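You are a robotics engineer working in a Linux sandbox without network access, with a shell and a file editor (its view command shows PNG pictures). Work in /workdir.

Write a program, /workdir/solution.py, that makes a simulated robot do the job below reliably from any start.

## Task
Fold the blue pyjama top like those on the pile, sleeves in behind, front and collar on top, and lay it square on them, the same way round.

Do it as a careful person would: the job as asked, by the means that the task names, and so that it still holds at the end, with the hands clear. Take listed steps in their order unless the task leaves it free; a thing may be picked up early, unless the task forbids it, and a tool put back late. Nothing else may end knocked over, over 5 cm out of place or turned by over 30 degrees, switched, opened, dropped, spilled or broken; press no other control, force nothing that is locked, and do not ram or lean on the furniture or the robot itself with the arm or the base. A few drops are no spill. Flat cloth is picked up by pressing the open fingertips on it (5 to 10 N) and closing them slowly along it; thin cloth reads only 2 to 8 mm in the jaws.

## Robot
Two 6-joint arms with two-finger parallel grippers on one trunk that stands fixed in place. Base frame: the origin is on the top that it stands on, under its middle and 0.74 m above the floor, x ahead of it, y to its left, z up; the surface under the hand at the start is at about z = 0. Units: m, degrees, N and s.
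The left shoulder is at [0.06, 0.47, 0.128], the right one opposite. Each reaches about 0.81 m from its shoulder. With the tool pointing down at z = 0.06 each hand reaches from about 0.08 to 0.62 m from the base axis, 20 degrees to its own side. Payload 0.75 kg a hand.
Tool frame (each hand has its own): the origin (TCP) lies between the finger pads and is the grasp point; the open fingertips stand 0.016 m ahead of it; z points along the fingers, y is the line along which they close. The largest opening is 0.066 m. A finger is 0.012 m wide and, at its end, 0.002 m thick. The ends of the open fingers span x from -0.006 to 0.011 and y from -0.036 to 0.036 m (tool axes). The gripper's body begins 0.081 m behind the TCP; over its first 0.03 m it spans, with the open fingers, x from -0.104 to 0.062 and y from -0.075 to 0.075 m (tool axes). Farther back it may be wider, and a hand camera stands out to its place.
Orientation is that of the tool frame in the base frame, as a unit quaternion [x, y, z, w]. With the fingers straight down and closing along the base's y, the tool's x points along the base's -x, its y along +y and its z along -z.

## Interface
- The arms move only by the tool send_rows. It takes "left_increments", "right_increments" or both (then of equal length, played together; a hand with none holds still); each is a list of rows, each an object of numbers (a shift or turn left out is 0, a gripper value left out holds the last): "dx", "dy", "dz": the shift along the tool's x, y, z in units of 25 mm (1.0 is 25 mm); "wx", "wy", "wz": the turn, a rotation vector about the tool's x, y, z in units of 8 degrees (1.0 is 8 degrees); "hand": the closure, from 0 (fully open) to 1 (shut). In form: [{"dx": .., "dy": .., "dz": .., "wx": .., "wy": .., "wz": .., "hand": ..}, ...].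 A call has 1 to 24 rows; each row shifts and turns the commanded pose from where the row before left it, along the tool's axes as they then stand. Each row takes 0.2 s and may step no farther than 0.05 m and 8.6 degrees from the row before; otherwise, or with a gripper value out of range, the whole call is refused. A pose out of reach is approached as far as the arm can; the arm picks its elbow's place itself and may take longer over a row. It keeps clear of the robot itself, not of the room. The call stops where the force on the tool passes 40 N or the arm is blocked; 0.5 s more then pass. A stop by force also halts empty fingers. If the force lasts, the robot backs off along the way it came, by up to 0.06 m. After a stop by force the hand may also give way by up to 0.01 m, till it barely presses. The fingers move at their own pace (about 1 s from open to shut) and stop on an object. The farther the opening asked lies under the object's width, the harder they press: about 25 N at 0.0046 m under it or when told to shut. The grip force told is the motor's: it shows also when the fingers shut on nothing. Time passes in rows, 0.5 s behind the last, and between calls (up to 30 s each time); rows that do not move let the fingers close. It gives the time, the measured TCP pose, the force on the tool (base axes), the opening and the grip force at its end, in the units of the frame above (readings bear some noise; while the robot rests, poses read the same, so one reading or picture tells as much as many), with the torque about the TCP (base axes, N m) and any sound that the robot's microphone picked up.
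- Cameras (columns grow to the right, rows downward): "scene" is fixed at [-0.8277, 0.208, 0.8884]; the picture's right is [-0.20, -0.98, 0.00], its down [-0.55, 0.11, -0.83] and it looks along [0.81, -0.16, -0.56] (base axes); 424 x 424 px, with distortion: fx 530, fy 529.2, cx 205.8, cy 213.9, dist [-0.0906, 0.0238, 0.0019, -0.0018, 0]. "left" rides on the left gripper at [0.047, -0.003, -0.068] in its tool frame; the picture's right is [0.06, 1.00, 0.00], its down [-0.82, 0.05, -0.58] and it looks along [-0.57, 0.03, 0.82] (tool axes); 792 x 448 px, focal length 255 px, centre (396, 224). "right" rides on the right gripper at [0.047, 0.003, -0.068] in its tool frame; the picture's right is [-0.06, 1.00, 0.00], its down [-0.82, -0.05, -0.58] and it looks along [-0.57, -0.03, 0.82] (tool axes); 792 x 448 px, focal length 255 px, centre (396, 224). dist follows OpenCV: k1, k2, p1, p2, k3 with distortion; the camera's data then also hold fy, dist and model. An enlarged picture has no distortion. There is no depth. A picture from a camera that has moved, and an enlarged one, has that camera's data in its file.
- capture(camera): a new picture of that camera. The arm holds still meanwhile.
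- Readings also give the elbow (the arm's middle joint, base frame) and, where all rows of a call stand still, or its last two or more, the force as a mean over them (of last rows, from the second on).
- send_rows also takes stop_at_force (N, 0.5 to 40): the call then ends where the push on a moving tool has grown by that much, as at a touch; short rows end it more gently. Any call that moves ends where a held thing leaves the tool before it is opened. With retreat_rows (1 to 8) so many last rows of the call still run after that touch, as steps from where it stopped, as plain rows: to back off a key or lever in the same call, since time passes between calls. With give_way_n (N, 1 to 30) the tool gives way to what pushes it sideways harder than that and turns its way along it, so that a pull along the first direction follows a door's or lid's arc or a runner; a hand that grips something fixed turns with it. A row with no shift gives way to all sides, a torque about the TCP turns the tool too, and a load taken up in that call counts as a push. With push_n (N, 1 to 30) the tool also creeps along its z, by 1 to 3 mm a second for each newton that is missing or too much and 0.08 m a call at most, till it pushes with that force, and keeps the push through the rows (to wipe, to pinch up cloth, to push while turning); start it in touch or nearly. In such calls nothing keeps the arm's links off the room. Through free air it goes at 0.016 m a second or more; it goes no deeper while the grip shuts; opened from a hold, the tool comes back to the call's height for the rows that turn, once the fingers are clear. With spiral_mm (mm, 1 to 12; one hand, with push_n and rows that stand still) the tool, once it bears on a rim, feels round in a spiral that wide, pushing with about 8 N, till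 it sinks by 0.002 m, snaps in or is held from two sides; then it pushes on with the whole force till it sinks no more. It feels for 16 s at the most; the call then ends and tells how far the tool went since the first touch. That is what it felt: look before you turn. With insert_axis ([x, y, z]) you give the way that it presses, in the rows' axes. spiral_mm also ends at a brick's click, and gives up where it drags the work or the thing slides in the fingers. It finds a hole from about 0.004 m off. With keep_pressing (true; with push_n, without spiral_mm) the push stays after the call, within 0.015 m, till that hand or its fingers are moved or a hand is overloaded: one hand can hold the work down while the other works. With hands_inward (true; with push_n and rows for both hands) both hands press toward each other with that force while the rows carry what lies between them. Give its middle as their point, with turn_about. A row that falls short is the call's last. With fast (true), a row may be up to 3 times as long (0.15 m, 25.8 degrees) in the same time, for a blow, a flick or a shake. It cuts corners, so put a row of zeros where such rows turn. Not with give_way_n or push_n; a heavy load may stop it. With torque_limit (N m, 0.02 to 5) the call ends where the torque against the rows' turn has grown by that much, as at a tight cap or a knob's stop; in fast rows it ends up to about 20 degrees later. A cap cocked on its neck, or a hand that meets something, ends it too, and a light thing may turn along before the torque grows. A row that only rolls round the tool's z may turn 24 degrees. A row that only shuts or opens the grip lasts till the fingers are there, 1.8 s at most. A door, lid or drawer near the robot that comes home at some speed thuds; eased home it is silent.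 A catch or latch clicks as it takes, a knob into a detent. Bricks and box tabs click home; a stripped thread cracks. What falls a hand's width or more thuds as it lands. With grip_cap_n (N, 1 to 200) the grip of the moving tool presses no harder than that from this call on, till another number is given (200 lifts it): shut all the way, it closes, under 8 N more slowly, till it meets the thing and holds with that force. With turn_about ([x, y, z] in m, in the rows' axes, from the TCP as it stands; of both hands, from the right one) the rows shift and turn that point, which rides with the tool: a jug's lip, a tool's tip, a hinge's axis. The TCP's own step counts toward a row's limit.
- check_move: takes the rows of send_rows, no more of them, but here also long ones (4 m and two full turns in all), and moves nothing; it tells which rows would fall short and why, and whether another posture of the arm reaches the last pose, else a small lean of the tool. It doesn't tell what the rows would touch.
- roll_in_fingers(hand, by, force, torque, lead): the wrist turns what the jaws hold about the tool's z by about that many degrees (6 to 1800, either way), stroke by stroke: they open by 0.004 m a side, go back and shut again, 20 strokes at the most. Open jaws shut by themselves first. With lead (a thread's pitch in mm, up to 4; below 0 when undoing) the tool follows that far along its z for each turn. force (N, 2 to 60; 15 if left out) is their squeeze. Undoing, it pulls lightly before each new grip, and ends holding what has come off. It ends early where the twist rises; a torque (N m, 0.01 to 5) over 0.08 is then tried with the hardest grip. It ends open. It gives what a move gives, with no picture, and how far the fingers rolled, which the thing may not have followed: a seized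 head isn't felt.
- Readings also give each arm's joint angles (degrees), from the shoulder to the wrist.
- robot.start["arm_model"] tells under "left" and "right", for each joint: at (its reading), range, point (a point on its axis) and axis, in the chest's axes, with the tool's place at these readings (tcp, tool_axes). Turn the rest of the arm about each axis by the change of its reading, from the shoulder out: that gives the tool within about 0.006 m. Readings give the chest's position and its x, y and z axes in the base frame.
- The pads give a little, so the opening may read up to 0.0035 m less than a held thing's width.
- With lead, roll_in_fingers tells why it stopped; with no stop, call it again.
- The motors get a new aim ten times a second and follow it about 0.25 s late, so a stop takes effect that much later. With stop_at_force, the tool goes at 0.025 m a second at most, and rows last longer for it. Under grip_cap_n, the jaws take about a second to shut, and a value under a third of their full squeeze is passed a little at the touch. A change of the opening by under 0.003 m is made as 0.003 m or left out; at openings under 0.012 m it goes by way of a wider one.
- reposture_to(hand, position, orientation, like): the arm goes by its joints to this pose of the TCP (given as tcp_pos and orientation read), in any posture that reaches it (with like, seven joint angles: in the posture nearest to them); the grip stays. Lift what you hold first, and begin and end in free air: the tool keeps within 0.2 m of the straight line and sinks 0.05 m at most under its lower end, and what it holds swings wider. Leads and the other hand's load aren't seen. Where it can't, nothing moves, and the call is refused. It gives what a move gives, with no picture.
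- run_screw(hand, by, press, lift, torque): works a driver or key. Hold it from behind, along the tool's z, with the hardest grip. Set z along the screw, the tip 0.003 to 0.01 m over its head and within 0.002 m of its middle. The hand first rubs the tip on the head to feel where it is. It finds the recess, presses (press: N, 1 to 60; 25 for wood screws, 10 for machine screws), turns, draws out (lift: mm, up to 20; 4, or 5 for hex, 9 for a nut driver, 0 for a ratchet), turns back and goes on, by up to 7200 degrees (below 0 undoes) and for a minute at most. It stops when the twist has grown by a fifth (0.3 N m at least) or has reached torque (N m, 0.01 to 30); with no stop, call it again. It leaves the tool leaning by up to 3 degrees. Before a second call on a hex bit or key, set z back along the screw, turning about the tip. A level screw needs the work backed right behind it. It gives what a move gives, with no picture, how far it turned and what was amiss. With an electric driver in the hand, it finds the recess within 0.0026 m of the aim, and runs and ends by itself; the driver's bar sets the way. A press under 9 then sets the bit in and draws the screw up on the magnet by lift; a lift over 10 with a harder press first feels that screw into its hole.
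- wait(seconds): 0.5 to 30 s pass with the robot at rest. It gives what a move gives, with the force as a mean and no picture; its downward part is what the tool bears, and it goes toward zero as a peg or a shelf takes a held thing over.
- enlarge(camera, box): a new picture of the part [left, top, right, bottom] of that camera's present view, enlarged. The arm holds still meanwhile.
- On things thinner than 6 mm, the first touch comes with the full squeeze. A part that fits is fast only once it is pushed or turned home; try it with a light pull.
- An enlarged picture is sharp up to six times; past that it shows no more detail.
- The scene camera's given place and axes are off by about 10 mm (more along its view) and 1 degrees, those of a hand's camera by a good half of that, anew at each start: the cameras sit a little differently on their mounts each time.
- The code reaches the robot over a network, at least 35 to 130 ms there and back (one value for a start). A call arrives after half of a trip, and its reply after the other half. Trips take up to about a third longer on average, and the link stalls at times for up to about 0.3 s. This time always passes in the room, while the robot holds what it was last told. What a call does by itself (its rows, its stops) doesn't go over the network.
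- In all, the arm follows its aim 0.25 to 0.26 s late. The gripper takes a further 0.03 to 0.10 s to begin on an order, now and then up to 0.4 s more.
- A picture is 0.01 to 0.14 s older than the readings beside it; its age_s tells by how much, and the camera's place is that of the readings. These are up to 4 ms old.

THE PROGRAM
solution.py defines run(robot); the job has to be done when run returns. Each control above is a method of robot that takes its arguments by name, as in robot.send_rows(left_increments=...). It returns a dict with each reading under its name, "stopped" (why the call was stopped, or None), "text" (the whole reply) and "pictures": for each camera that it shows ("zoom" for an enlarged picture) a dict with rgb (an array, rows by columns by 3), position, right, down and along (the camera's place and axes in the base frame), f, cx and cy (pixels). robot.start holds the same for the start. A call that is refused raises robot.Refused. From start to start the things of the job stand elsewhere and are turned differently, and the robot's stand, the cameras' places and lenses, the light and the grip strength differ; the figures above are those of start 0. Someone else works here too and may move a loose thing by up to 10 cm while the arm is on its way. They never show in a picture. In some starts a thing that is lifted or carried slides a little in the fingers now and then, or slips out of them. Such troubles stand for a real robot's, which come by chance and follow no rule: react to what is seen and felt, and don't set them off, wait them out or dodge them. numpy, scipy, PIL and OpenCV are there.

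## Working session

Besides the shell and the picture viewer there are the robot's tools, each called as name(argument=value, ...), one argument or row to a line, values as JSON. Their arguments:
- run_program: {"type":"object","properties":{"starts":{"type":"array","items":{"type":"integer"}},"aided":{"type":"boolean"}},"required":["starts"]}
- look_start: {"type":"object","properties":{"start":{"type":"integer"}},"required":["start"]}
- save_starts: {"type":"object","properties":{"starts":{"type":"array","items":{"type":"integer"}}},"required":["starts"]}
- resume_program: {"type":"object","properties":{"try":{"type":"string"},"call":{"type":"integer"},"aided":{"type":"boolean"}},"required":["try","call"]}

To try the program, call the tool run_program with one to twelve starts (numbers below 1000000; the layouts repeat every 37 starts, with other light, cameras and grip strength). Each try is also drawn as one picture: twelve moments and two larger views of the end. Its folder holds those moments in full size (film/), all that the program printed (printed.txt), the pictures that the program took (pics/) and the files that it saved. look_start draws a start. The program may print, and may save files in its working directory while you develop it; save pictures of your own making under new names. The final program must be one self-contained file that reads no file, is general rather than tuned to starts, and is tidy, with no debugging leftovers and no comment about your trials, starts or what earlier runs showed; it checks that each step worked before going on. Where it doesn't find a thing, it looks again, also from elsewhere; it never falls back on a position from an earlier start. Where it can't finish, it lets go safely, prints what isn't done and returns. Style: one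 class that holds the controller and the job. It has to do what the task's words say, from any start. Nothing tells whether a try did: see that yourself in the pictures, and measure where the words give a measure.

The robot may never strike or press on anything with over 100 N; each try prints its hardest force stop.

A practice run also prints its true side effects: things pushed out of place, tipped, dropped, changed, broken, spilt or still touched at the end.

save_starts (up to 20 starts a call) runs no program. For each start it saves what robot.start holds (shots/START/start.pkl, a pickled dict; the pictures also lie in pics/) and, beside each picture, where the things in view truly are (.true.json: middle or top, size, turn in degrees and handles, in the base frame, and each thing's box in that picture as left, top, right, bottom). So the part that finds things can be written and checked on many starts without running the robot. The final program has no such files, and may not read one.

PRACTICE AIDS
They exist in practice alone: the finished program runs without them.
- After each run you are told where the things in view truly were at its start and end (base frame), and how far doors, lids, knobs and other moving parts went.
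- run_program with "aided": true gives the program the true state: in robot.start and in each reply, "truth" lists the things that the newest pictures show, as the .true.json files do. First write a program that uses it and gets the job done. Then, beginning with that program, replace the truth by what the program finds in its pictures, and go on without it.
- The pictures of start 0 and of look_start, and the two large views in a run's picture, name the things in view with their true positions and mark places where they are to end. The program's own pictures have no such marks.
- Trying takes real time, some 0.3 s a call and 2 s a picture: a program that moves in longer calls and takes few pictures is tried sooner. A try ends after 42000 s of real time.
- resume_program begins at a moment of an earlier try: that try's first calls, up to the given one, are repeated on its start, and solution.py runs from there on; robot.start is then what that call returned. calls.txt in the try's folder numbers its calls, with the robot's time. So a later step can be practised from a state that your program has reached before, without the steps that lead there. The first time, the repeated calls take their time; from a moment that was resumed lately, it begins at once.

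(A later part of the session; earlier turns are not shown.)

```bash
cd /workdir && cat src/b_ctrl.py
```

```text
class Folder:
    """The arms' controller and the folding job."""

    def __init__(self, robot):
        self.robot = robot
        self.state = robot.start
        self.errors = {hand: np.zeros(12) for hand in SIDES}
        self.command = {hand: self.read_pose(hand) for hand in SIDES}
        self.lead = {hand: np.zeros(6) for hand in SIDES}  # how far the joints' commands run ahead of their aims
        self.seat = {}
        for hand in SIDES:
            p, axes = self.command[hand]
            picture = robot.start["pictures"][hand]
            self.seat[hand] = (axes.T @ (picture["position"] - p), axes.T @ self.camera_axes(picture))
        self.white = {hand: None for hand in SIDES}
        self.brightest = {hand: np.zeros((448, 792), np.float32) for hand in SIDES}
        self.pile = None  # x, y and yaw of the pile as last seen
        self.pile_home = None  # where the pile belongs
        self.sights = []  # for each place at which the pile has stood, the sights of its print
        self.side = 1  # the sign of y on the pile's side of the table
        self.edge = WORK_DEPTH  # x of the table's far edge
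        self.cloth = np.zeros(MAP_SHAPE, bool)  # the cells that the blue top covered at the last look
        self.push_table = None  # see push_styles

    # ------------------------------------------------------------------- poses

    def read_pose(self, hand):
        return (np.array(self.state[hand + "_tcp_pos"], float),
                Rotation.from_quat(self.state[hand + "_orientation"]).as_matrix())

    def true_joints(self, hand, pose):
        q = inverse(hand, *pose)
        if np.isnan(q).any():
            q = np.array(self.state[hand + "_joint angles"])[[0, 1, 3, 4, 5, 6]]
        return q + self.errors[hand][:6]

    def pose(self, hand):
        """Where the hand truly is."""
        return forward(hand, self.true_joints(hand, self.read_pose(hand)))

    def aim(self, hand):
        """Where the hand is meant to be, in true terms."""
        return forward(hand, self.true_joints(hand, self.command[hand]) - self.lead[hand])

    def gap(self, hand):
        return self.state[hand + "_finger_gap"]

    @staticmethod
    def cheapest(hand, p, axes, cost):
        """Of many poses, the one of least cost that the arm reaches."""
        p, axes = np.broadcast_to(p, axes.shape[:-1]).reshape(-1, 3), axes.reshape(-1, 3, 3)
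        cost = np.where(reaches(hand, p, axes), np.ravel(cost), np.inf)
        if not np.isfinite(cost).any():
            raise RuntimeError(f"the {hand} hand cannot reach {p[0].round(2)}")
        return p[cost.argmin()], axes[cost.argmin()]

    def nearest(self, hand, p, axes):
        """The pose, leant over as little as the arm demands."""
        tilt, swing = np.meshgrid(np.arange(0, 112, 2.0), np.arange(-180, 180, 30.0))
        toward = rot(2, heading(p - SHOULDER[hand]) + swing)
        turned = toward @ rot(1, -tilt) @ np.swapaxes(toward, -1, -2) @ axes
        return self.cheapest(hand, p, turned, tilt * (1 + 0.3 * np.abs(np.sin(np.radians(swing)))))

    def facing(self, hand, p, lean=0.0):
        """A pose in the arm's own plane that leans outward by about lean."""
        return self.nearest(hand, np.asarray(p, float), tool(heading(p - SHOULDER[hand]), lean))

    def home(self, hand):
        return self.facing(hand, [0.30, 0.36 * SIGN[hand], 0.32])

    def aside(self, hand):
        return self.facing(hand, [0.33, 0.52 * SIGN[hand], 0.36], 20)

    def lifted(self, hands, height):
        return {hand: self.nearest(hand, self.aim(hand)[0] + height * UP, self.aim(hand)[1]) for hand in hands}

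    @staticmethod
    def fingertip_offers(hand, place, along, lean, play, roll=0):
        """Poses and costs for fingertips at a place that lean along a heading and close across it, give or take play."""
        yaw, tilt, flip = (a.ravel() for a in np.meshgrid(np.arange(-play, play + 1, 10.0), np.arange(-40, 56, 5.0), [0, 180]))
        p, axes = touching(place[:2], tool(along + yaw, tilt, roll + flip), place[2])
        cost = np.abs(tilt - lean) + 0.5 * np.abs(yaw) + 0.15 * np.abs(inverse(hand, p, axes)[..., 5])
        return p, axes, np.where(reaches(hand, p + 0.07 * UP, axes), 20 * cost, np.inf)

    @staticmethod
    def pair(offers):
        """Of each hand's offers (positions, axes, costs), the cheapest two that are in reach and clear of each other."""
        poses, costs = {}, {}
        for hand, (p, axes, cost) in offers.items():
            lowest = (arm_balls(hand, p, axes)[0][..., 2] - BALL_RADII).min(-1)
            cost = cost + 8 * (45 - inverse(hand, p, axes)[:, 2]).clip(0) ** 2
            order = np.argsort(cost)
            order = order[(reaches(hand, p, axes) & (lowest > np.minimum(p[:, 2] - 0.03, 0.12)))[order]]
            order = np.r_[order[:30], order[30:430:8]]
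            poses[hand], costs[hand] = (p[order], axes[order]), cost[order]
        room = separation([part[:, None] for part in poses["left"]], poses["right"])
        total = np.where(room > 0.022, costs["left"][:, None] + costs["right"], np.inf)
        if not np.isfinite(total).any():
            raise RuntimeError("the hands cannot reach there together")
        chosen = np.unravel_index(total.argmin(), total.shape)
        return {hand: (poses[hand][0][index], poses[hand][1][index]) for hand, index in zip(SIDES, chosen)}

    def carrying(self, holds, before):
        """Poses that hold cloth at points, like those before. Each hand is to lean along a heading by a given angle.

        Leaning otherwise twists the cloth in its plane, so a hand short of reach rather cants to the side.
        """
        lean, cant, yaw = (a.ravel() for a in np.meshgrid(np.arange(-40, 106, 5.0), np.arange(-100, 101, 5.0), [-14, 0, 14]))
        offers = {}
        for hand, (point, along, wanted, weight) in holds.items():
            axes = rot(2, along + yaw) @ rot(0, cant) @ tool(0, lean)
            turn = np.degrees(Rotation.from_matrix(before[hand][1].T @ axes).magnitude())
            cost = weight * (lean - wanted) ** 2 + 0.5 * cant ** 2 + 4 * yaw ** 2 + 0.4 * turn ** 2
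            offers[hand] = (point - 0.008 * axes[..., 2], axes, cost)
        return self.pair(offers)

    # ------------------------------------------------------------------ motion

    def play(self, paths, grip=None, **options):
        """Send each hand through its true poses, one a row. Tells whether it got there."""
        rows = {hand: np.array([inverse(hand, *pose) for pose in path]) for hand, path in paths.items()}
        if any(np.isnan(q).any() for q in rows.values()):
            raise RuntimeError("a hand's way leaves its reach")
        count = len(next(iter(rows.values())))
        closure = [None] * count if grip is None else np.broadcast_to(grip, count)
        for first in range(0, count, 24):
            increments = {hand + "_increments": [self.row(hand, q, shut) for q, shut in
                                                 zip(rows[hand][first:first + 24], closure[first:])] for hand in rows}
            self.state = self.robot.send_rows(**increments, **options)
            if not self.follow(paths):
                return False
        return True

    def row(self, hand, q, closure):
        """The row that takes an arm to true joint angles, leading each joint by as much as it trails."""
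        change = (2 * (q - inverse(hand, *self.aim(hand)))).clip(-FRICTION / 2, FRICTION / 2)
        self.lead[hand] = (self.lead[hand] + change).clip(-FRICTION, FRICTION)
        pose = forward(hand, q - self.errors[hand][:6] + self.lead[hand])
        p, axes = self.command[hand]
        shift = axes.T @ (pose[0] - p) / 0.025
        turn = Rotation.from_matrix(axes.T @ pose[1]).as_rotvec(degrees=True) / 8
        self.command[hand] = pose
        row = dict(zip(("dx", "dy", "dz", "wx", "wy", "wz"), map(float, (*shift, *turn))))
        return row if closure is None else dict(row, hand=float(closure))

    def follow(self, hands):
        """Take over the measured pose as the command where the robot has done so."""
        astray = any(np.linalg.norm(self.read_pose(hand)[0] - self.command[hand][0]) > 0.045 for hand in hands)
        if self.state["stopped"] or astray or "measured one" in self.state["text"]:
            for hand in hands:
                self.command[hand], self.lead[hand] = self.read_pose(hand), np.zeros(6)
            return False
        return True

    @staticmethod
    def swinging(hand, start, end):
        """A curve (from 0..1 to poses) on which the joints turn evenly."""
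        qa, qb = inverse(hand, *start), inverse(hand, *end)
        return lambda t: forward(hand, qa + t[:, None] * (qb - qa))

    def straight(self, hand, start, end):
        """A curve on which the TCP keeps to a line."""
        spin = Rotation.from_matrix(start[1].T @ end[1]).as_rotvec()

        def curve(t):
            axes = start[1] @ Rotation.from_rotvec(t[:, None] * spin).as_matrix()
            if np.linalg.norm(spin) > np.radians(75):
                axes = self.swinging(hand, start, end)(t)[1]
            return start[0] + t[:, None] * (end[0] - start[0]), axes
        return curve

    def route(self, goals, shape, step=0.04, turn=7.2):
        """Rows through successive goals ({hand: pose}), none longer than step and turn."""
        now = {hand: self.aim(hand) for hand in SIDES if any(hand in goal for goal in goals)}
        paths = {hand: [] for hand in now}
        fine = np.linspace(0, 1, 25)
        for goal in goals:
            curves = {hand: shape(hand, now[hand], goal.get(hand, now[hand])) for hand in now}
            effort = np.full(len(fine) - 1, 1e-9)
            for p, axes in (curve(fine) for curve in curves.values()):
                angle = np.degrees(Rotation.from_matrix(np.swapaxes(axes[:-1], 1, 2) @ axes[1:]).magnitude())
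                effort = np.max([effort, np.linalg.norm(np.diff(p, axis=0), axis=1) / step, angle / turn], axis=0)
            total = np.r_[0, np.cumsum(effort)]
            times = np.interp(np.linspace(0, total[-1], int(np.ceil(total[-1])) + 1)[1:], total, fine)
            for hand in now:
                paths[hand] += zip(*curves[hand](times))
                now[hand] = paths[hand][-1]
        return paths

    def move(self, *goals, step=0.04, grip=None):
        return self.play(self.route(goals, self.straight, step), grip)

    def stacked(self, paths):
        """Each hand's positions and axes along its way, from where it is now."""
        return {hand: [np.array(part) for part in zip(self.aim(hand), *paths.get(hand, []))] for hand in SIDES}

    def is_free(self, paths):
        """Whether ways keep off the robot, off each other and above the things on the table."""
        poses = self.stacked(paths)
        rooms = [separation(poses["left"], poses["right"]) - 0.03]
        for hand in paths:
            centres = arm_balls(hand, *poses[hand])[0]
            rooms += [clearance(hand, *poses[hand]) - 0.012, (centres[..., 2] - BALL_RADII).min(-1) - 0.125,
                      WORK_DEPTH - (centres[..., 0] + BALL_RADII).max(-1)]
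        return all(room.min() > min(0, room[0], room[-1]) - 0.008 for room in rooms) and rooms[0][-1] > -0.02

    def travel(self, goal, grip=None):
        """Go through free air: at once, one hand after the other, or by way of home; fast if the arms keep apart."""
        for _ in range(3):
            singles = [{hand: pose} for hand, pose in goal.items()]
            homes = {hand: self.home(hand) for hand in SIDES}
            plans = list(itertools.product(([goal], singles, singles[::-1], [homes, goal]), (self.swinging, self.straight)))
            plan = next((plan for plan in plans if self.is_free(self.route(*plan))), plans[-2])
            fast = bool(separation(*self.stacked(self.route(*plan)).values()).min() > 0.06)
            paths = self.route(*plan, 0.08, 17.0) if fast else self.route(*plan)
            if self.play({hand: path + path[-1:] for hand, path in paths.items()}, grip, fast=fast):
                return
        raise RuntimeError("the arms are blocked")

    def hold_still(self, hands, closure, **options):
        return self.play({hand: [self.aim(hand)] * len(closure) for hand in hands}, closure, **options)

    def press(self, hands, closure, force):
        """Push the fingertips down while the jaws take the given closures."""
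        before = {hand: self.command[hand] for hand in hands}
        if self.hold_still(hands, closure, push_n=force):
            for hand, (p, axes) in before.items():
                self.command[hand] = (p + axes[:, 2] * ((self.read_pose(hand)[0] - p) @ axes[:, 2] + 0.008), axes)

    def feel_along(self, hand, way, axes):
        """Lead the fingertips through points one by one, making up for the distance by which the hand trails."""
        lead = np.zeros(3)
        for point in way:
            goal = touching(point[:2], axes, point[2])[0]
            self.move({hand: self.nearest(hand, goal + lead, axes)}, step=0.02)
            lead = (lead + 0.7 * (goal - self.pose(hand)[0])).clip(-0.014, 0.014)

    def holding(self):
        return all(self.gap(hand) > HELD for hand in SIDES)

    def pinch(self, poses, openings, nudges, force=6.0, least=HELD):
        """Press on the poses and gather cloth. Tells whether both hands hold enough.

        A hand that does not tries again from the next opening, with its spot moved by its nudge.
        """
        hands = list(poses)
        self.travel({hand: self.nearest(hand, p + 0.1 * UP, axes) for hand, (p, axes) in poses.items()},
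                    closure_for(openings[0]))
        for attempt, opening in enumerate(openings):
            start = closure_for(opening)
            if attempt:
                self.hold_still(hands, [start])
            spots = {hand: poses[hand][0] + at(attempt * nudges[hand], 0.0) for hand in hands}
            self.move({hand: self.nearest(hand, spots[hand] + 0.022 * UP, poses[hand][1]) for hand in hands}, step=0.03)
            lag = {hand: (spots[hand] - self.pose(hand)[0]).clip(-0.008, 0.008) for hand in hands}
            self.move({hand: self.nearest(hand, spots[hand] + at(lag[hand], 0.002), poses[hand][1]) for hand in hands})
            self.press(hands, np.r_[np.full(4, start), np.linspace(start, 1, 2 + int(opening / 0.018))[1:]], force)
            if any(self.gap(hand) > 0.012 for hand in hands):
                self.hold_still(hands, [1.0, 1.0])
            hands = [hand for hand in hands if self.gap(hand) < least]
            if not hands:
                break
        return not hands

    def release(self, opening, rise=0.09):
        self.hold_still(SIDES, np.full(2, closure_for(opening)))
        self.move(self.lifted(SIDES, rise))

    # ----------------------------------------------------------------- cameras

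    @staticmethod
    def camera_axes(picture):
        return Rotation.from_matrix(np.c_[picture["right"], picture["down"], picture["along"]]).as_matrix()

    def camera(self, hand, q, errors):
        """True place and axes of a hand's camera for joint readings q."""
        p, axes = forward(hand, q + errors[:6])
        place, turn = self.seat[hand]
        return p + axes @ (place + errors[6:9] / 1000), axes @ turn @ Rotation.from_rotvec(errors[9:], True).as_matrix()

    def look(self, hand, box=None):
        """A picture of a hand's camera, whole or a box enlarged, with the camera's true pose."""
        if box is None:
            picture = self.robot.capture(camera=hand)["pictures"][hand]
        else:
            picture = self.robot.enlarge(camera=hand, box=box)["pictures"]["zoom"]
        axes = self.camera_axes(picture) @ self.seat[hand][1].T
        q = self.true_joints(hand, (picture["position"] - axes @ self.seat[hand][0], axes)) - self.errors[hand][:6]
        view = dict(hand=hand, q=q, rgb=picture["rgb"], f=picture["f"],
                    centre=np.array([picture["cx"], picture["cy"]]) - 0.5)
        view["origin"], view["axes"] = self.camera(hand, q, self.errors[hand])
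        view["white"] = self.table_colour(view)
        return view

    def settle_at(self, poses):
        """Come to rest in free air, where the readings also show how the command has drifted."""
        self.travel(poses, 0.0)
        self.state = self.robot.wait(seconds=0.5)
        for hand in poses:
            told, read = inverse(hand, *self.command[hand]), inverse(hand, *self.read_pose(hand))
            self.command[hand] = forward(hand, told + 0.25 * np.nan_to_num(read + self.lead[hand] - told))

    def table_colour(self, view):
        """The bare table's colour in a picture; its last known colour if too little of it shows."""
        rows, cols = np.mgrid[2:view["rgb"].shape[0]:4, 2:view["rgb"].shape[1]:4]
        spots = on_plane(view, np.stack([cols, rows], -1))
        rgb = view["rgb"][rows, cols].astype(np.float32) + 1
        known = self.white[view["hand"]]
        tint = rgb / (1.0 if known is None else known / known.max())
        grey = tint.max(-1) < (1.35 if known is None else 1.15) * tint.min(-1)
        grey &= (np.abs(spots[..., 0] - 0.18) < 0.18) & (np.abs(spots[..., 1]) < 0.6)
        grey &= rgb.mean(-1) > 0.5 * np.percentile(rgb.mean(-1), 90)
        if grey.sum() > 500:
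            self.white[view["hand"]] = np.median(rgb[grey], axis=0)
        elif known is None:
            return np.percentile(rgb, 85, axis=(0, 1)).astype(np.float32)
        return self.white[view["hand"]]

    @staticmethod
    def box_around(pixels, margin):
        """The smallest box of the picture's shape that holds the pixels."""
        low, high = np.min(pixels, 0) - margin, np.max(pixels, 0) + margin
        size = np.array([792, 448]) * np.clip(((high - low) / [792, 448]).max(), 0.2, 1.0)
        corner = np.clip((low + high - size) / 2, 0, [792, 448] - size)
        return [int(round(v)) for v in (*corner, *(corner + size))]

    def poses_that_show(self, hand, place, radius):
        """Joint angles, drawn at random, at which the camera sees a disc on the table clear of the fingers."""
        random = np.random.default_rng(0)
        p = random.uniform([0.12, -0.16, 0.16], [0.44, 0.62, 0.44], (30000, 3)) * [1, SIGN[hand], 1]
        axes = tool(heading(p - SHOULDER[hand]) + random.uniform(-60, 60, len(p)), random.uniform(-35, 45, len(p)),
                    random.uniform(-120, 120, len(p)))
        rim = place + at(radius * direction(np.arange(0, 360, 90)), 0.0)
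        eye = p + axes @ self.seat[hand][0]
        seen = (rim - eye[:, None]) @ axes @ self.seat[hand][1]
        u, v = np.moveaxis(seen[..., :2] / np.maximum(seen[..., 2:], 1e-3), -1, 0)
        shows = ((np.abs(u) < 1.2) & (v > -0.82) & ((v < -0.25) | (np.abs(u) < 0.4 + 0.3 * v)) & (v < 0.6)).all(-1)
        shows &= (eye - place)[:, 2] > 0.5 * np.linalg.norm(eye - place, axis=1)
        p, axes = p[shows], axes[shows]
        q = inverse(hand, p, axes)
        easy = (q[:, 4] > 20) & (np.abs(q[:, 3]) < 60) & (np.abs(q[:, 5]) < 130) & ((p - HAND * axes[..., 2])[:, 0] > 0.15)
        return q[easy & reaches(hand, p, axes, 0.04)]

    # ------------------------------------------------------------- calibration

    def sight_pile(self, hand):
        """Picture the pile. Gives its rough place and, if they show, its stars' pixels."""
        view = self.look(hand)
        self.brightest[hand] = np.maximum(self.brightest[hand], sum(colours(view)) / 3)
        pink = largest_blob(closed(pink_mask(colours(view)), 2))
        if pink.sum() < 250:
            return None, None
        pixels = np.argwhere(pink)[:, ::-1]
        place = on_plane(view, pixels, 0.045).mean(0)
        view = self.look(hand, self.box_around(pixels, 8))
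        match = match_stars(view, largest_blob(pink_mask(colours(view))), 0.048)
        if match is None:
            return place, None
        return place, dict(view, rgb=None, stars=match[0], pixels=match[1])

    def find_pile(self):
        """Search the table with both cameras for the pile."""
        for x, y, yaw in ((0.30, 0.34, -10), (0.20, 0.25, -20), (0.40, 0.45, 0), (0.32, 0.15, -60)):
            self.travel({hand: (np.array([x, y * SIGN[hand], 0.33]), tool(yaw * SIGN[hand], -2)) for hand in SIDES}, 0)
            places = [self.sight_pile(hand)[0] for hand in SIDES]
            places = [place for place in places if place is not None]
            if places:
                return max(places, key=lambda place: abs(place[1]))
        raise RuntimeError("no pile is in sight")

    @staticmethod
    def star_points(pile):
        return STARS @ rot(2, pile[2]).T + [pile[0], pile[1], 0.0]

    def star_rays(self, hand, q, errors, points):
        origin, axes = self.camera(hand, q, errors)
        v = (points - origin) @ axes
        return v[:, :2] / v[:, 2:]

    def telling_poses(self, hand, place, count, batch):
        """Poses, out of a batch of those that show the pile, that together tell most about the arm's errors."""
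        points = self.star_points([place[0], place[1], 0.0])
        offers = []
        for q in self.poses_that_show(hand, place, 0.1)[batch::3][:100]:
            base = self.star_rays(hand, q, np.zeros(12), points)
            slope = [self.star_rays(hand, q, 0.01 * e * ERROR_SPREAD, points) - base for e in np.eye(12)]
            slope += [self.star_rays(hand, q, np.zeros(12), points + 0.001 * e) - base for e in np.eye(3)[:2]]
            slope = np.array(slope).reshape(14, -1) / 0.01 / 0.003
            offers.append((q, slope @ slope.T))
        chosen, knowledge = [], np.eye(14)
        while offers and len(chosen) < count:
            q, gain = offers.pop(int(np.argmax([np.linalg.slogdet(knowledge + gain)[1] for _, gain in offers])))
            chosen.append(q)
            knowledge = knowledge + gain
        ordered = [inverse(hand, *self.aim(hand))]
        while chosen:
            ordered.append(chosen.pop(int(np.argmin([np.abs(q - ordered[-1]).max() for q in chosen]))))
        return [forward(hand, q) for q in ordered[1:]]

    def fit_errors(self):
        """Fit both arms' errors and the pile's poses to all sights. Gives the latest sights' misses in degrees."""
        tips = {hand: finger_tips(self.brightest[hand]) for hand in SIDES}
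        x = np.zeros(24)
        for first, *_ in self.sights:
            yaw, shift = fit_rigid(STARS[first["stars"], :2], on_plane(first, first["pixels"], 0.048)[:, :2])
            x = np.r_[x, shift, yaw]

        def misses(x):
            errors = dict(zip(SIDES, x[:24].reshape(2, 12)))
            return [self.star_rays(s["hand"], s["q"], errors[s["hand"]], self.star_points(pile)[s["stars"]])
                    - (s["pixels"] - s["centre"]) / s["f"]
                    for pile, sights in zip(x[24:].reshape(-1, 3), self.sights) for s in sights]

        def residuals(x):
            parts = [miss.ravel() / 0.003 for miss in misses(x)] + [x[:24] / np.tile(ERROR_SPREAD, 2)]
            for hand, errors in zip(SIDES, x[:24].reshape(2, 12)):
                if tips[hand] is not None:
                    place, turn = self.seat[hand]
                    v = (FINGER_TIPS - place - errors[6:9] / 1000) @ turn
                    v = v @ Rotation.from_rotvec(errors[9:], True).as_matrix()
                    seen = (tips[hand] - [395.5, 223.5]) / 255.3
                    parts.append((v[:, :2] / v[:, 2:] - seen).ravel() / 0.006)
            return np.concatenate(parts)

        for loss in ("linear", "soft_l1"):
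            x = least_squares(residuals, x, loss=loss, f_scale=2.0, x_scale="jac", max_nfev=30).x
        self.errors = dict(zip(SIDES, x[:24].reshape(2, 12)))
        self.pile_home, self.pile = x[24:27], x[-3:]
        return np.array([np.degrees(np.abs(miss).mean()) for miss in misses(x)[-len(self.sights[-1]):]])

    def gather_sights(self, place, sights):
        """Look at the print on the pile from many poses of each arm."""
        for hand in sorted(SIDES, key=lambda hand: -SIGN[hand] * place[1]):
            self.travel({OTHER[hand]: self.aside(OTHER[hand]), hand: self.home(hand)})
            for batch, count in enumerate((7, 3, 3)):
                for pose in self.telling_poses(hand, place, count, batch):
                    self.settle_at({hand: pose})
                    sights += filter(None, self.sight_pile(hand)[1:])
                if sights:
                    self.fit_errors()
                    place = at(self.pile, 0.045)
                if sum(sight["hand"] == hand for sight in sights) >= 6:
                    break

    def calibrate(self):
        """Learn where hands, cameras and the pile truly are, from the pile where it now stands."""
        before = self.errors
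        for attempt in range(3):
            place = at(self.pile, 0.045) if self.sights and not attempt else self.find_pile()
            sights = []
            self.sights.append(sights)
            self.gather_sights(place, sights)
            if sights:
                good = [sight for sight, miss in zip(sights, self.fit_errors()) if miss < 0.3]
                if len(good) >= len(sights) - 2 and all(sum(s["hand"] == hand for s in good) >= 3 for hand in SIDES):
                    sights[:] = good
                    self.fit_errors()
                    return
            self.sights.pop()
            self.errors = before
        raise RuntimeError("the cameras cannot be calibrated on the pile")

    # ------------------------------------------------------ the table from above

    def from_above(self, view, z):
        """A picture laid onto the map of the table: its colours, and where it shows anything."""
        pixels, depth = project(view, at(MAP, z))
        pixels = pixels.astype(np.float32)
        rgb = cv2.remap(view["rgb"].astype(np.float32) / view["white"], pixels, None, cv2.INTER_LINEAR)
        free = (~grown(self.brightest[view["hand"]] < 0.55, 4)).astype(np.uint8)
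        shown = cv2.remap(free, pixels, None, cv2.INTER_NEAREST) > 0
        return rgb, shown & (depth > 0.05) & (pixels > 1).all(-1) & (pixels < [790, 446]).all(-1)

    def overlook(self, hand, spot):
        """A pose whose camera sees a band along x through the spot, clear of the fingers."""
        tilt, height, back = np.meshgrid(np.arange(-4, 56, 4), np.arange(0.32, 0.53, 0.03), [0.0, 0.04, 0.08, 0.12])
        axes = tool(-90 * SIGN[hand], tilt)
        ray = axes @ rot(1, -8) @ UP
        p = at(spot + back[..., None] * unit([0.28, 0.25 * SIGN[hand]] - spot), 0.0)
        p = p + ray * (height / ray[..., 2])[..., None] - axes @ self.seat[hand][0]
        return self.cheapest(hand, p, axes, np.abs(tilt) - 120 * height + 500 * back)

    def survey(self, centre):
        """The table from above around a spot, each cell from its steepest view. Notes where the blue top lies."""
        steepest, mosaic = np.zeros(MAP_SHAPE), np.zeros(MAP_SHAPE + (3,), np.float32)
        bare = np.zeros(MAP_SHAPE, bool)
        for inner in SIDES:
            offsets = {hand: SIGN[hand] * (0.08 if hand == inner else 0.31) for hand in SIDES}
            self.settle_at({hand: self.overlook(hand, centre + np.array([0.0, offsets[hand]])) for hand in SIDES})
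            for hand in SIDES:
                view = self.look(hand)
                rgb, shown = self.from_above(view, 0.004)
                steep = shown * view["origin"][2] / np.linalg.norm(MAP - view["origin"][:2], axis=2).clip(0.05)
                steep[grown(opened((rgb.max(2) < 0.3) & ~blue_mask(rgb), 4), 3)] *= 0.01
                mosaic[steep > steepest] = rgb[steep > steepest]
                steepest = np.maximum(steepest, steep)
                bare |= (steep > 1.2) & (rgb.min(2) > 0.4) & ~grown(solid(blue_mask(rgb) | ~shown), 2)
        self.cloth = largest_blob(opened(solid(blue_mask(mosaic)) & ~bare, 2))
        return mosaic

    def overhead(self, hand, place, height):
        """A pose whose camera looks down on a place from straight above, or nearly, between the open fingers."""
        yaw, tilt, far = np.meshgrid(np.arange(0, 360, 15.0), np.arange(0, 40, 3.0), height + np.array([0, -0.03, -0.06]))
        toward = rot(2, heading(place - SHOULDER[hand]))
        axes = toward @ rot(1, -tilt) @ toward.T @ tool(yaw, 16)
        p = place - far[..., None] * (axes @ rot(1, -16) @ UP) - axes @ self.seat[hand][0]
        q = inverse(hand, p, axes)
        return self.cheapest(hand, p, axes, tilt - 150 * far + 0.04 * (np.abs(q[..., 3]) + np.abs(q[..., 5])))
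```

```bash
cd /workdir && cat src/c1_push.py src/c2_spread.py
```

```text
    # -------------------------------------------------------- sliding the pile

    def viewpoint(self, hand, radius):
        """Poses from which a hand looks steeply down on the pile, with the other one out of its way."""
        place = at(self.pile, PILE_TOP)
        q = self.poses_that_show(hand, place, radius)
        if not len(q):
            return {hand: self.home(hand)}
        p, axes = forward(hand, q)
        slant = np.linalg.norm((p + axes @ self.seat[hand][0] - place)[:, :2], axis=1) / p[:, 2]
        best = np.argmin(slant + np.abs(q - inverse(hand, *self.aim(hand))).max(1) / 400)
        return {hand: (p[best], axes[best]), OTHER[hand]: self.aside(OTHER[hand])}

    def locate_pile(self, hand):
        """See where the pile now stands by its outline, from more than one side if need be."""
        for viewer, radius in ((hand, 0.14), (hand, 0.18), (OTHER[hand], 0.16)):
            self.settle_at(self.viewpoint(viewer, radius))
            rgb, shown = self.from_above(self.look(viewer), 0.045 if self.cloth.any() else 0.07)
            inside = pink_mask(np.moveaxis(rgb, -1, 0)) | green_mask(rgb) | (blue_mask(rgb) & ~self.cloth.any())
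            found = fit_square(solid(inside & shown), shown & ~grown(self.cloth, 5), self.pile)
            if found is not None:
                self.pile = found
                return
        raise RuntimeError("the pile is not in sight")

    def push_styles(self, tips):
        """For fingertip poses (x, y, heading), a bit for each of the PUSH_STYLES in which a hand can stand there."""
        corner, size, shape = np.array([-0.12, -0.7, 0.0]), np.array([0.02, 0.02, 15.0]), (33, 71, 24)
        if self.push_table is None:
            grid = np.moveaxis(np.indices(shape), 0, -1) * size + corner
            self.push_table = np.zeros(shape, np.uint8)
            for bit, (hand, style) in enumerate(PUSH_STYLES):
                fit = [reaches(hand, *pushing_pose(grid, style, z), 0.018) for z in (PUSH_LEVEL, 0.11)]
                self.push_table[fit[0] & fit[1]] |= 1 << bit
            self.push_table[[0, -1]] = self.push_table[:, [0, -1]] = 0
        x, y, turn = np.moveaxis(np.rint((tips - corner) / size).astype(int), -1, 0)
        return self.push_table[x.clip(0, shape[0] - 1), y.clip(0, shape[1] - 1), turn % shape[2]]

    def pile_room(self):
        """A function that tells how much room piles have from everything else and from the table's edge."""
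        taken = self.cloth | (np.linalg.norm(MAP, axis=2) < POST_FOOT[0]) | (np.abs(MAP[..., 0] - 0.24) > 0.31)
        for hand in SIDES:
            taken |= np.linalg.norm(MAP - SHOULDER[hand][:2], axis=2) < ARM_BASE[0] - 0.01
        distance = CELL * (ndimage.distance_transform_edt(~taken) - ndimage.distance_transform_edt(taken))
        rim = np.array([(a, b) for a in np.linspace(-1, 1, 5) for b in np.linspace(-1, 1, 5) if 1 in (abs(a), abs(b))])

        def room(piles):
            points = piles[..., None, :2] + HALF * rim @ rot(2, -piles[..., 2])[..., :2, :2]
            return np.minimum(on_map(distance, points).min(-1), self.edge - 0.07 - piles[..., 0])
        return room

    def plan_push(self, goal):
        """The first of the fewest pushes that take the pile to the goal: its side, curve, length and styles."""
        room = self.pile_room()
        margin = min(0.022, room(self.pile) - 0.003, room(goal) - 0.003)
        off_cloth = ~grown(self.cloth, 22)
        side, curve, length = np.meshgrid(np.arange(4), PUSH_CURVES, np.arange(0, 0.25, 0.015), indexing="ij")
        piles, firsts, seen, best = self.pile[None], None, set(), (pose_miss(self.pile, goal) - 0.01, None)
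        for depth in range(7):
            ends, tips = pushed(piles[:, None, None, None], side, curve, length)
            tips[..., 0, :2] -= 0.035 * direction(tips[..., 0, 2])
            styles = self.push_styles(tips) * on_map(off_cloth, tips) * (room(ends) > margin)
            styles = np.bitwise_and.accumulate(styles, axis=-1) * (length > 0)
            found = np.nonzero(styles)
            ends = ends[found]
            if not len(ends):
                break
            if firsts is None:
                firsts = np.c_[side[found[1:]], curve[found[1:]], length[found[1:]], styles[found]]
            else:
                firsts = firsts[found[0]]
            miss = pose_miss(ends, goal) + 0.004 * depth
            if miss.min() < best[0]:
                best = (miss.min(), firsts[miss.argmin()])
            if best[0] < 0.016 + 0.004 * depth:
                break
            order = np.argsort(miss)
            cells = np.rint(at(ends[order], wrap(ends[order, 2] - goal[2])) / [0.02, 0.02, 8]) @ [1e6, 1e3, 1]
            fresh = [index for index in np.sort(np.unique(cells, return_index=True)[1]) if cells[index] not in seen]
            seen.update(cells[fresh[:600]])
            piles, firsts = ends[order[fresh[:600]]], firsts[order[fresh[:600]]]
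        return best[1]

    def push(self, side, curve, length, styles):
        """Slide the pile along an arc with the tips of the open fingers. Gives the hand that did it."""
        ends, tips = pushed(self.pile, side, curve, np.linspace(0, length, 2 + int(length / 0.02)))
        before, after = (at(tip[:2] - back * direction(tip[2]), tip[2])
                         for tip, back in ((tips[0], 0.035), (tips[-1], 0.02)))
        way = np.vstack([before, before, tips, after, after])
        levels = np.r_[0.11, np.full(len(way) - 2, PUSH_LEVEL), 0.11]
        offers = []
        for bit, (hand, style) in enumerate(PUSH_STYLES):
            if int(styles) >> bit & 1:
                p, axes = pushing_pose(way, style, levels)
                reach = np.linalg.norm(p - SHOULDER[hand], axis=1).max()
                offers.append((10 * (~reaches(hand, p, axes, 0.008)).sum() + reach + 0.08 * (bit // 2), hand, p, axes))
        _, hand, p, axes = min(offers, key=lambda offer: offer[0])
        poses = [{hand: self.nearest(hand, *pose)} for pose in zip(p, axes)]
        self.travel({**poses[0], OTHER[hand]: self.aside(OTHER[hand])}, 0.0)
        self.move(poses[1], step=0.03)
        self.move(*poses[2:-1], step=0.02)
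        self.move(poses[-1])
        self.pile = ends[-1]
        return hand

    def slide_pile(self, goal, near_enough):
        """Push the pile to a pose, looking at it after every push. Tells whether it got there."""
        for _ in range(12):
            plan = self.plan_push(goal) if pose_miss(self.pile, goal) > near_enough else None
            if plan is None:
                break
            self.locate_pile(self.push(*plan))
        return pose_miss(self.pile, goal) < 1.6 * near_enough

    def stand(self):
        """Where the pile stands while the top is folded: in both hands' reach, its collar toward the middle."""
        return np.array([min(0.265 - 0.008 * self.side, self.edge - 0.12), 0.205 * self.side, 90.0 + 90.0 * self.side])

    def stage_pile(self):
        """Slide the pile to its stand, unless it is there or the top is in the way. Tells whether it moved."""
        if pose_miss(self.pile, self.stand()) < 0.035 or self.pile_room()(self.stand()) < -0.01:
            return False
        if self.pile_room()(self.stand()) < 0.03 and self.cloth.sum() * CELL ** 2 < 0.05:
            return False
        self.slide_pile(self.stand(), 0.022)
        if len(self.sights) < 2:
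            self.calibrate()
        return True

    # ------------------------------------------------------- spreading the top

    def find_top(self):
        """Look for the blue top all over the table, then at it from right above."""
        for y in (-0.1, 0.1, -0.25):
            if self.cloth.sum() * CELL ** 2 < 0.008:
                self.survey(np.array([0.3, y * self.side]))
        if self.cloth.sum() * CELL ** 2 < 0.008:
            raise RuntimeError("the blue top is not in sight")
        self.survey(MAP[self.cloth].mean(0).clip([0.2, -0.2], [0.3, 0.2]))

    def take_cuffs(self):
        """Pinch the cloth at its two farthest ends, keeping off the pile and the table's edge."""
        from_pile = np.abs((MAP - self.pile[:2]) @ rot(2, self.pile[2])[:2, :2]).max(-1) - HALF
        free = self.cloth & (from_pile > 0.015) & (MAP[..., 0] < self.edge - 0.015)
        if free.sum() * CELL ** 2 < 0.004:
            raise RuntimeError("the blue top cannot be picked up where it lies")
        spots = dict(zip(SIDES, farthest_spots(free)))
        inward = {hand: unit(spots[OTHER[hand]] - spots[hand]) for hand in SIDES}
        poses = self.pair({hand: self.fingertip_offers(hand, at(spots[hand], 0.0), heading(inward[hand]), 20, 40)
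                           for hand in SIDES})
        return self.pinch(poses, (0.066, 0.066), {hand: 0.018 * inward[hand] for hand in SIDES}, 3.5)

    def clothesline(self, x, y, z, half, lean=15):
        return {hand: self.facing(hand, [x, y + SIGN[hand] * half, z], lean) for hand in SIDES}

    def stretch(self, y):
        """Lift the cloth and draw it out between the hands, unless it pulls at them. Tells if both still hold it."""
        self.move(self.lifted(SIDES, 0.06), self.clothesline(0.3, y, 0.25, 0.15, 30), step=0.042)
        for half in (0.21, 0.25, 0.285, 0.315, HALF_SPAN):
            if not self.holding():
                return False
            self.move(self.clothesline(0.32, y, min(0.42, half + 0.12), half, 40), step=0.042)
            if sum(SIGN[hand] * (self.aim(hand)[0] - self.pose(hand)[0])[1] for hand in SIDES) > 0.024:
                return False
        return self.holding()

    def spread(self, toward):
        """Hang the top by its cuffs and lay it down doubled over, its collar toward +x or -x."""
        y, hem = -0.115 * self.side, min(0.16, self.edge - 0.27) if toward < 0 else min(0.48, self.edge - 0.02)
        way = [self.clothesline(max(hem - toward * on, 0.125), y, z, HALF_SPAN) for on, z in SPREAD_WAY]
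        way.append(self.clothesline(hem - toward * 0.22, y - 0.035 * self.side, 0.09, 0.235))
        if self.take_cuffs() and self.stretch(y) and self.move(way[0]):
            self.move(*way[1:], step=0.035)
        self.let_go()

    def see_top(self, toward):
        mosaic = self.survey(np.array([0.3, -0.115 * self.side]))
        return measure_top(self.cloth, mosaic, np.array([toward, 0.0]))

    def align(self, top):
        """Draw the yoke over the body by both sides of its collar, till that lies at the hem."""
        along, shift = top["axes"][:, 0], top["length"] - top["star"] - COLLAR
        yaw, tilt, roll = (a.ravel() for a in np.meshgrid([-10, 0, 10], np.arange(-40, 41, 5.0), [0, 180]))
        offers, nudges = {}, {}
        for out in (top["axes"][:, 1], -top["axes"][:, 1]):
            hand = SIDES[int(out[1] < 0)]
            spot = top["origin"] + (top["star"] + NECK_PINCH[0]) * along + NECK_PINCH[1] * out
            p, axes = touching(spot, tool(heading(-out) + yaw, tilt, roll))
            offers[hand] = (p, axes, tilt ** 2 + yaw ** 2 + 0.05 * inverse(hand, p, axes)[:, 5] ** 2)
            nudges[hand] = 0.004 * out - 0.006 * along
        if self.pinch(self.pair(offers), NECK_OPENINGS, nudges, NECK_FORCE, ALL_LAYERS) or self.holding():
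            poses = {hand: self.aim(hand) for hand in SIDES}
            self.move(*[{hand: self.nearest(hand, at(p[:2] + on * along + [0, 0.003 * SIGN[hand]], z), axes)
                         for hand, (p, axes) in poses.items()}
                        for on, z in ((0, 0.07), (shift - 0.01, 0.066), (shift + 0.008, 0.024))], step=0.025)
        self.release(0.03)

    def lay_out(self):
        """Spread the top and even it up, looking at it after every step. Gives its measures."""
        for toward in -self.side * np.array([1, 1, -1, 1]):
            self.find_top()
            self.spread(toward)
            top = self.see_top(toward)
            if self.stage_pile():
                top = self.see_top(toward)
            for _ in range(3):
                if top and top["length"] - top["star"] - COLLAR > 0.018:
                    self.align(top)
                    top = self.see_top(toward)
            if top:
                return top
        raise RuntimeError("the blue top does not come to lie flat")

    def let_go(self):
        """Open the hands and lift them clear; what they hold up in the air is first lowered beside the pile."""
        if any(self.gap(hand) < 0.02 and self.aim(hand)[0][2] > 0.15 for hand in SIDES):
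            half = max(abs(self.aim("left")[0][1] - self.aim("right")[0][1]) / 2, 0.1)
            self.move(self.clothesline(0.27, -0.12 * self.side, self.aim("left")[0][2].clip(0.3, 0.45), min(half, 0.2)),
                      self.clothesline(0.27, -0.14 * self.side, 0.12, min(half, 0.2)))
        self.release(0.066)
```

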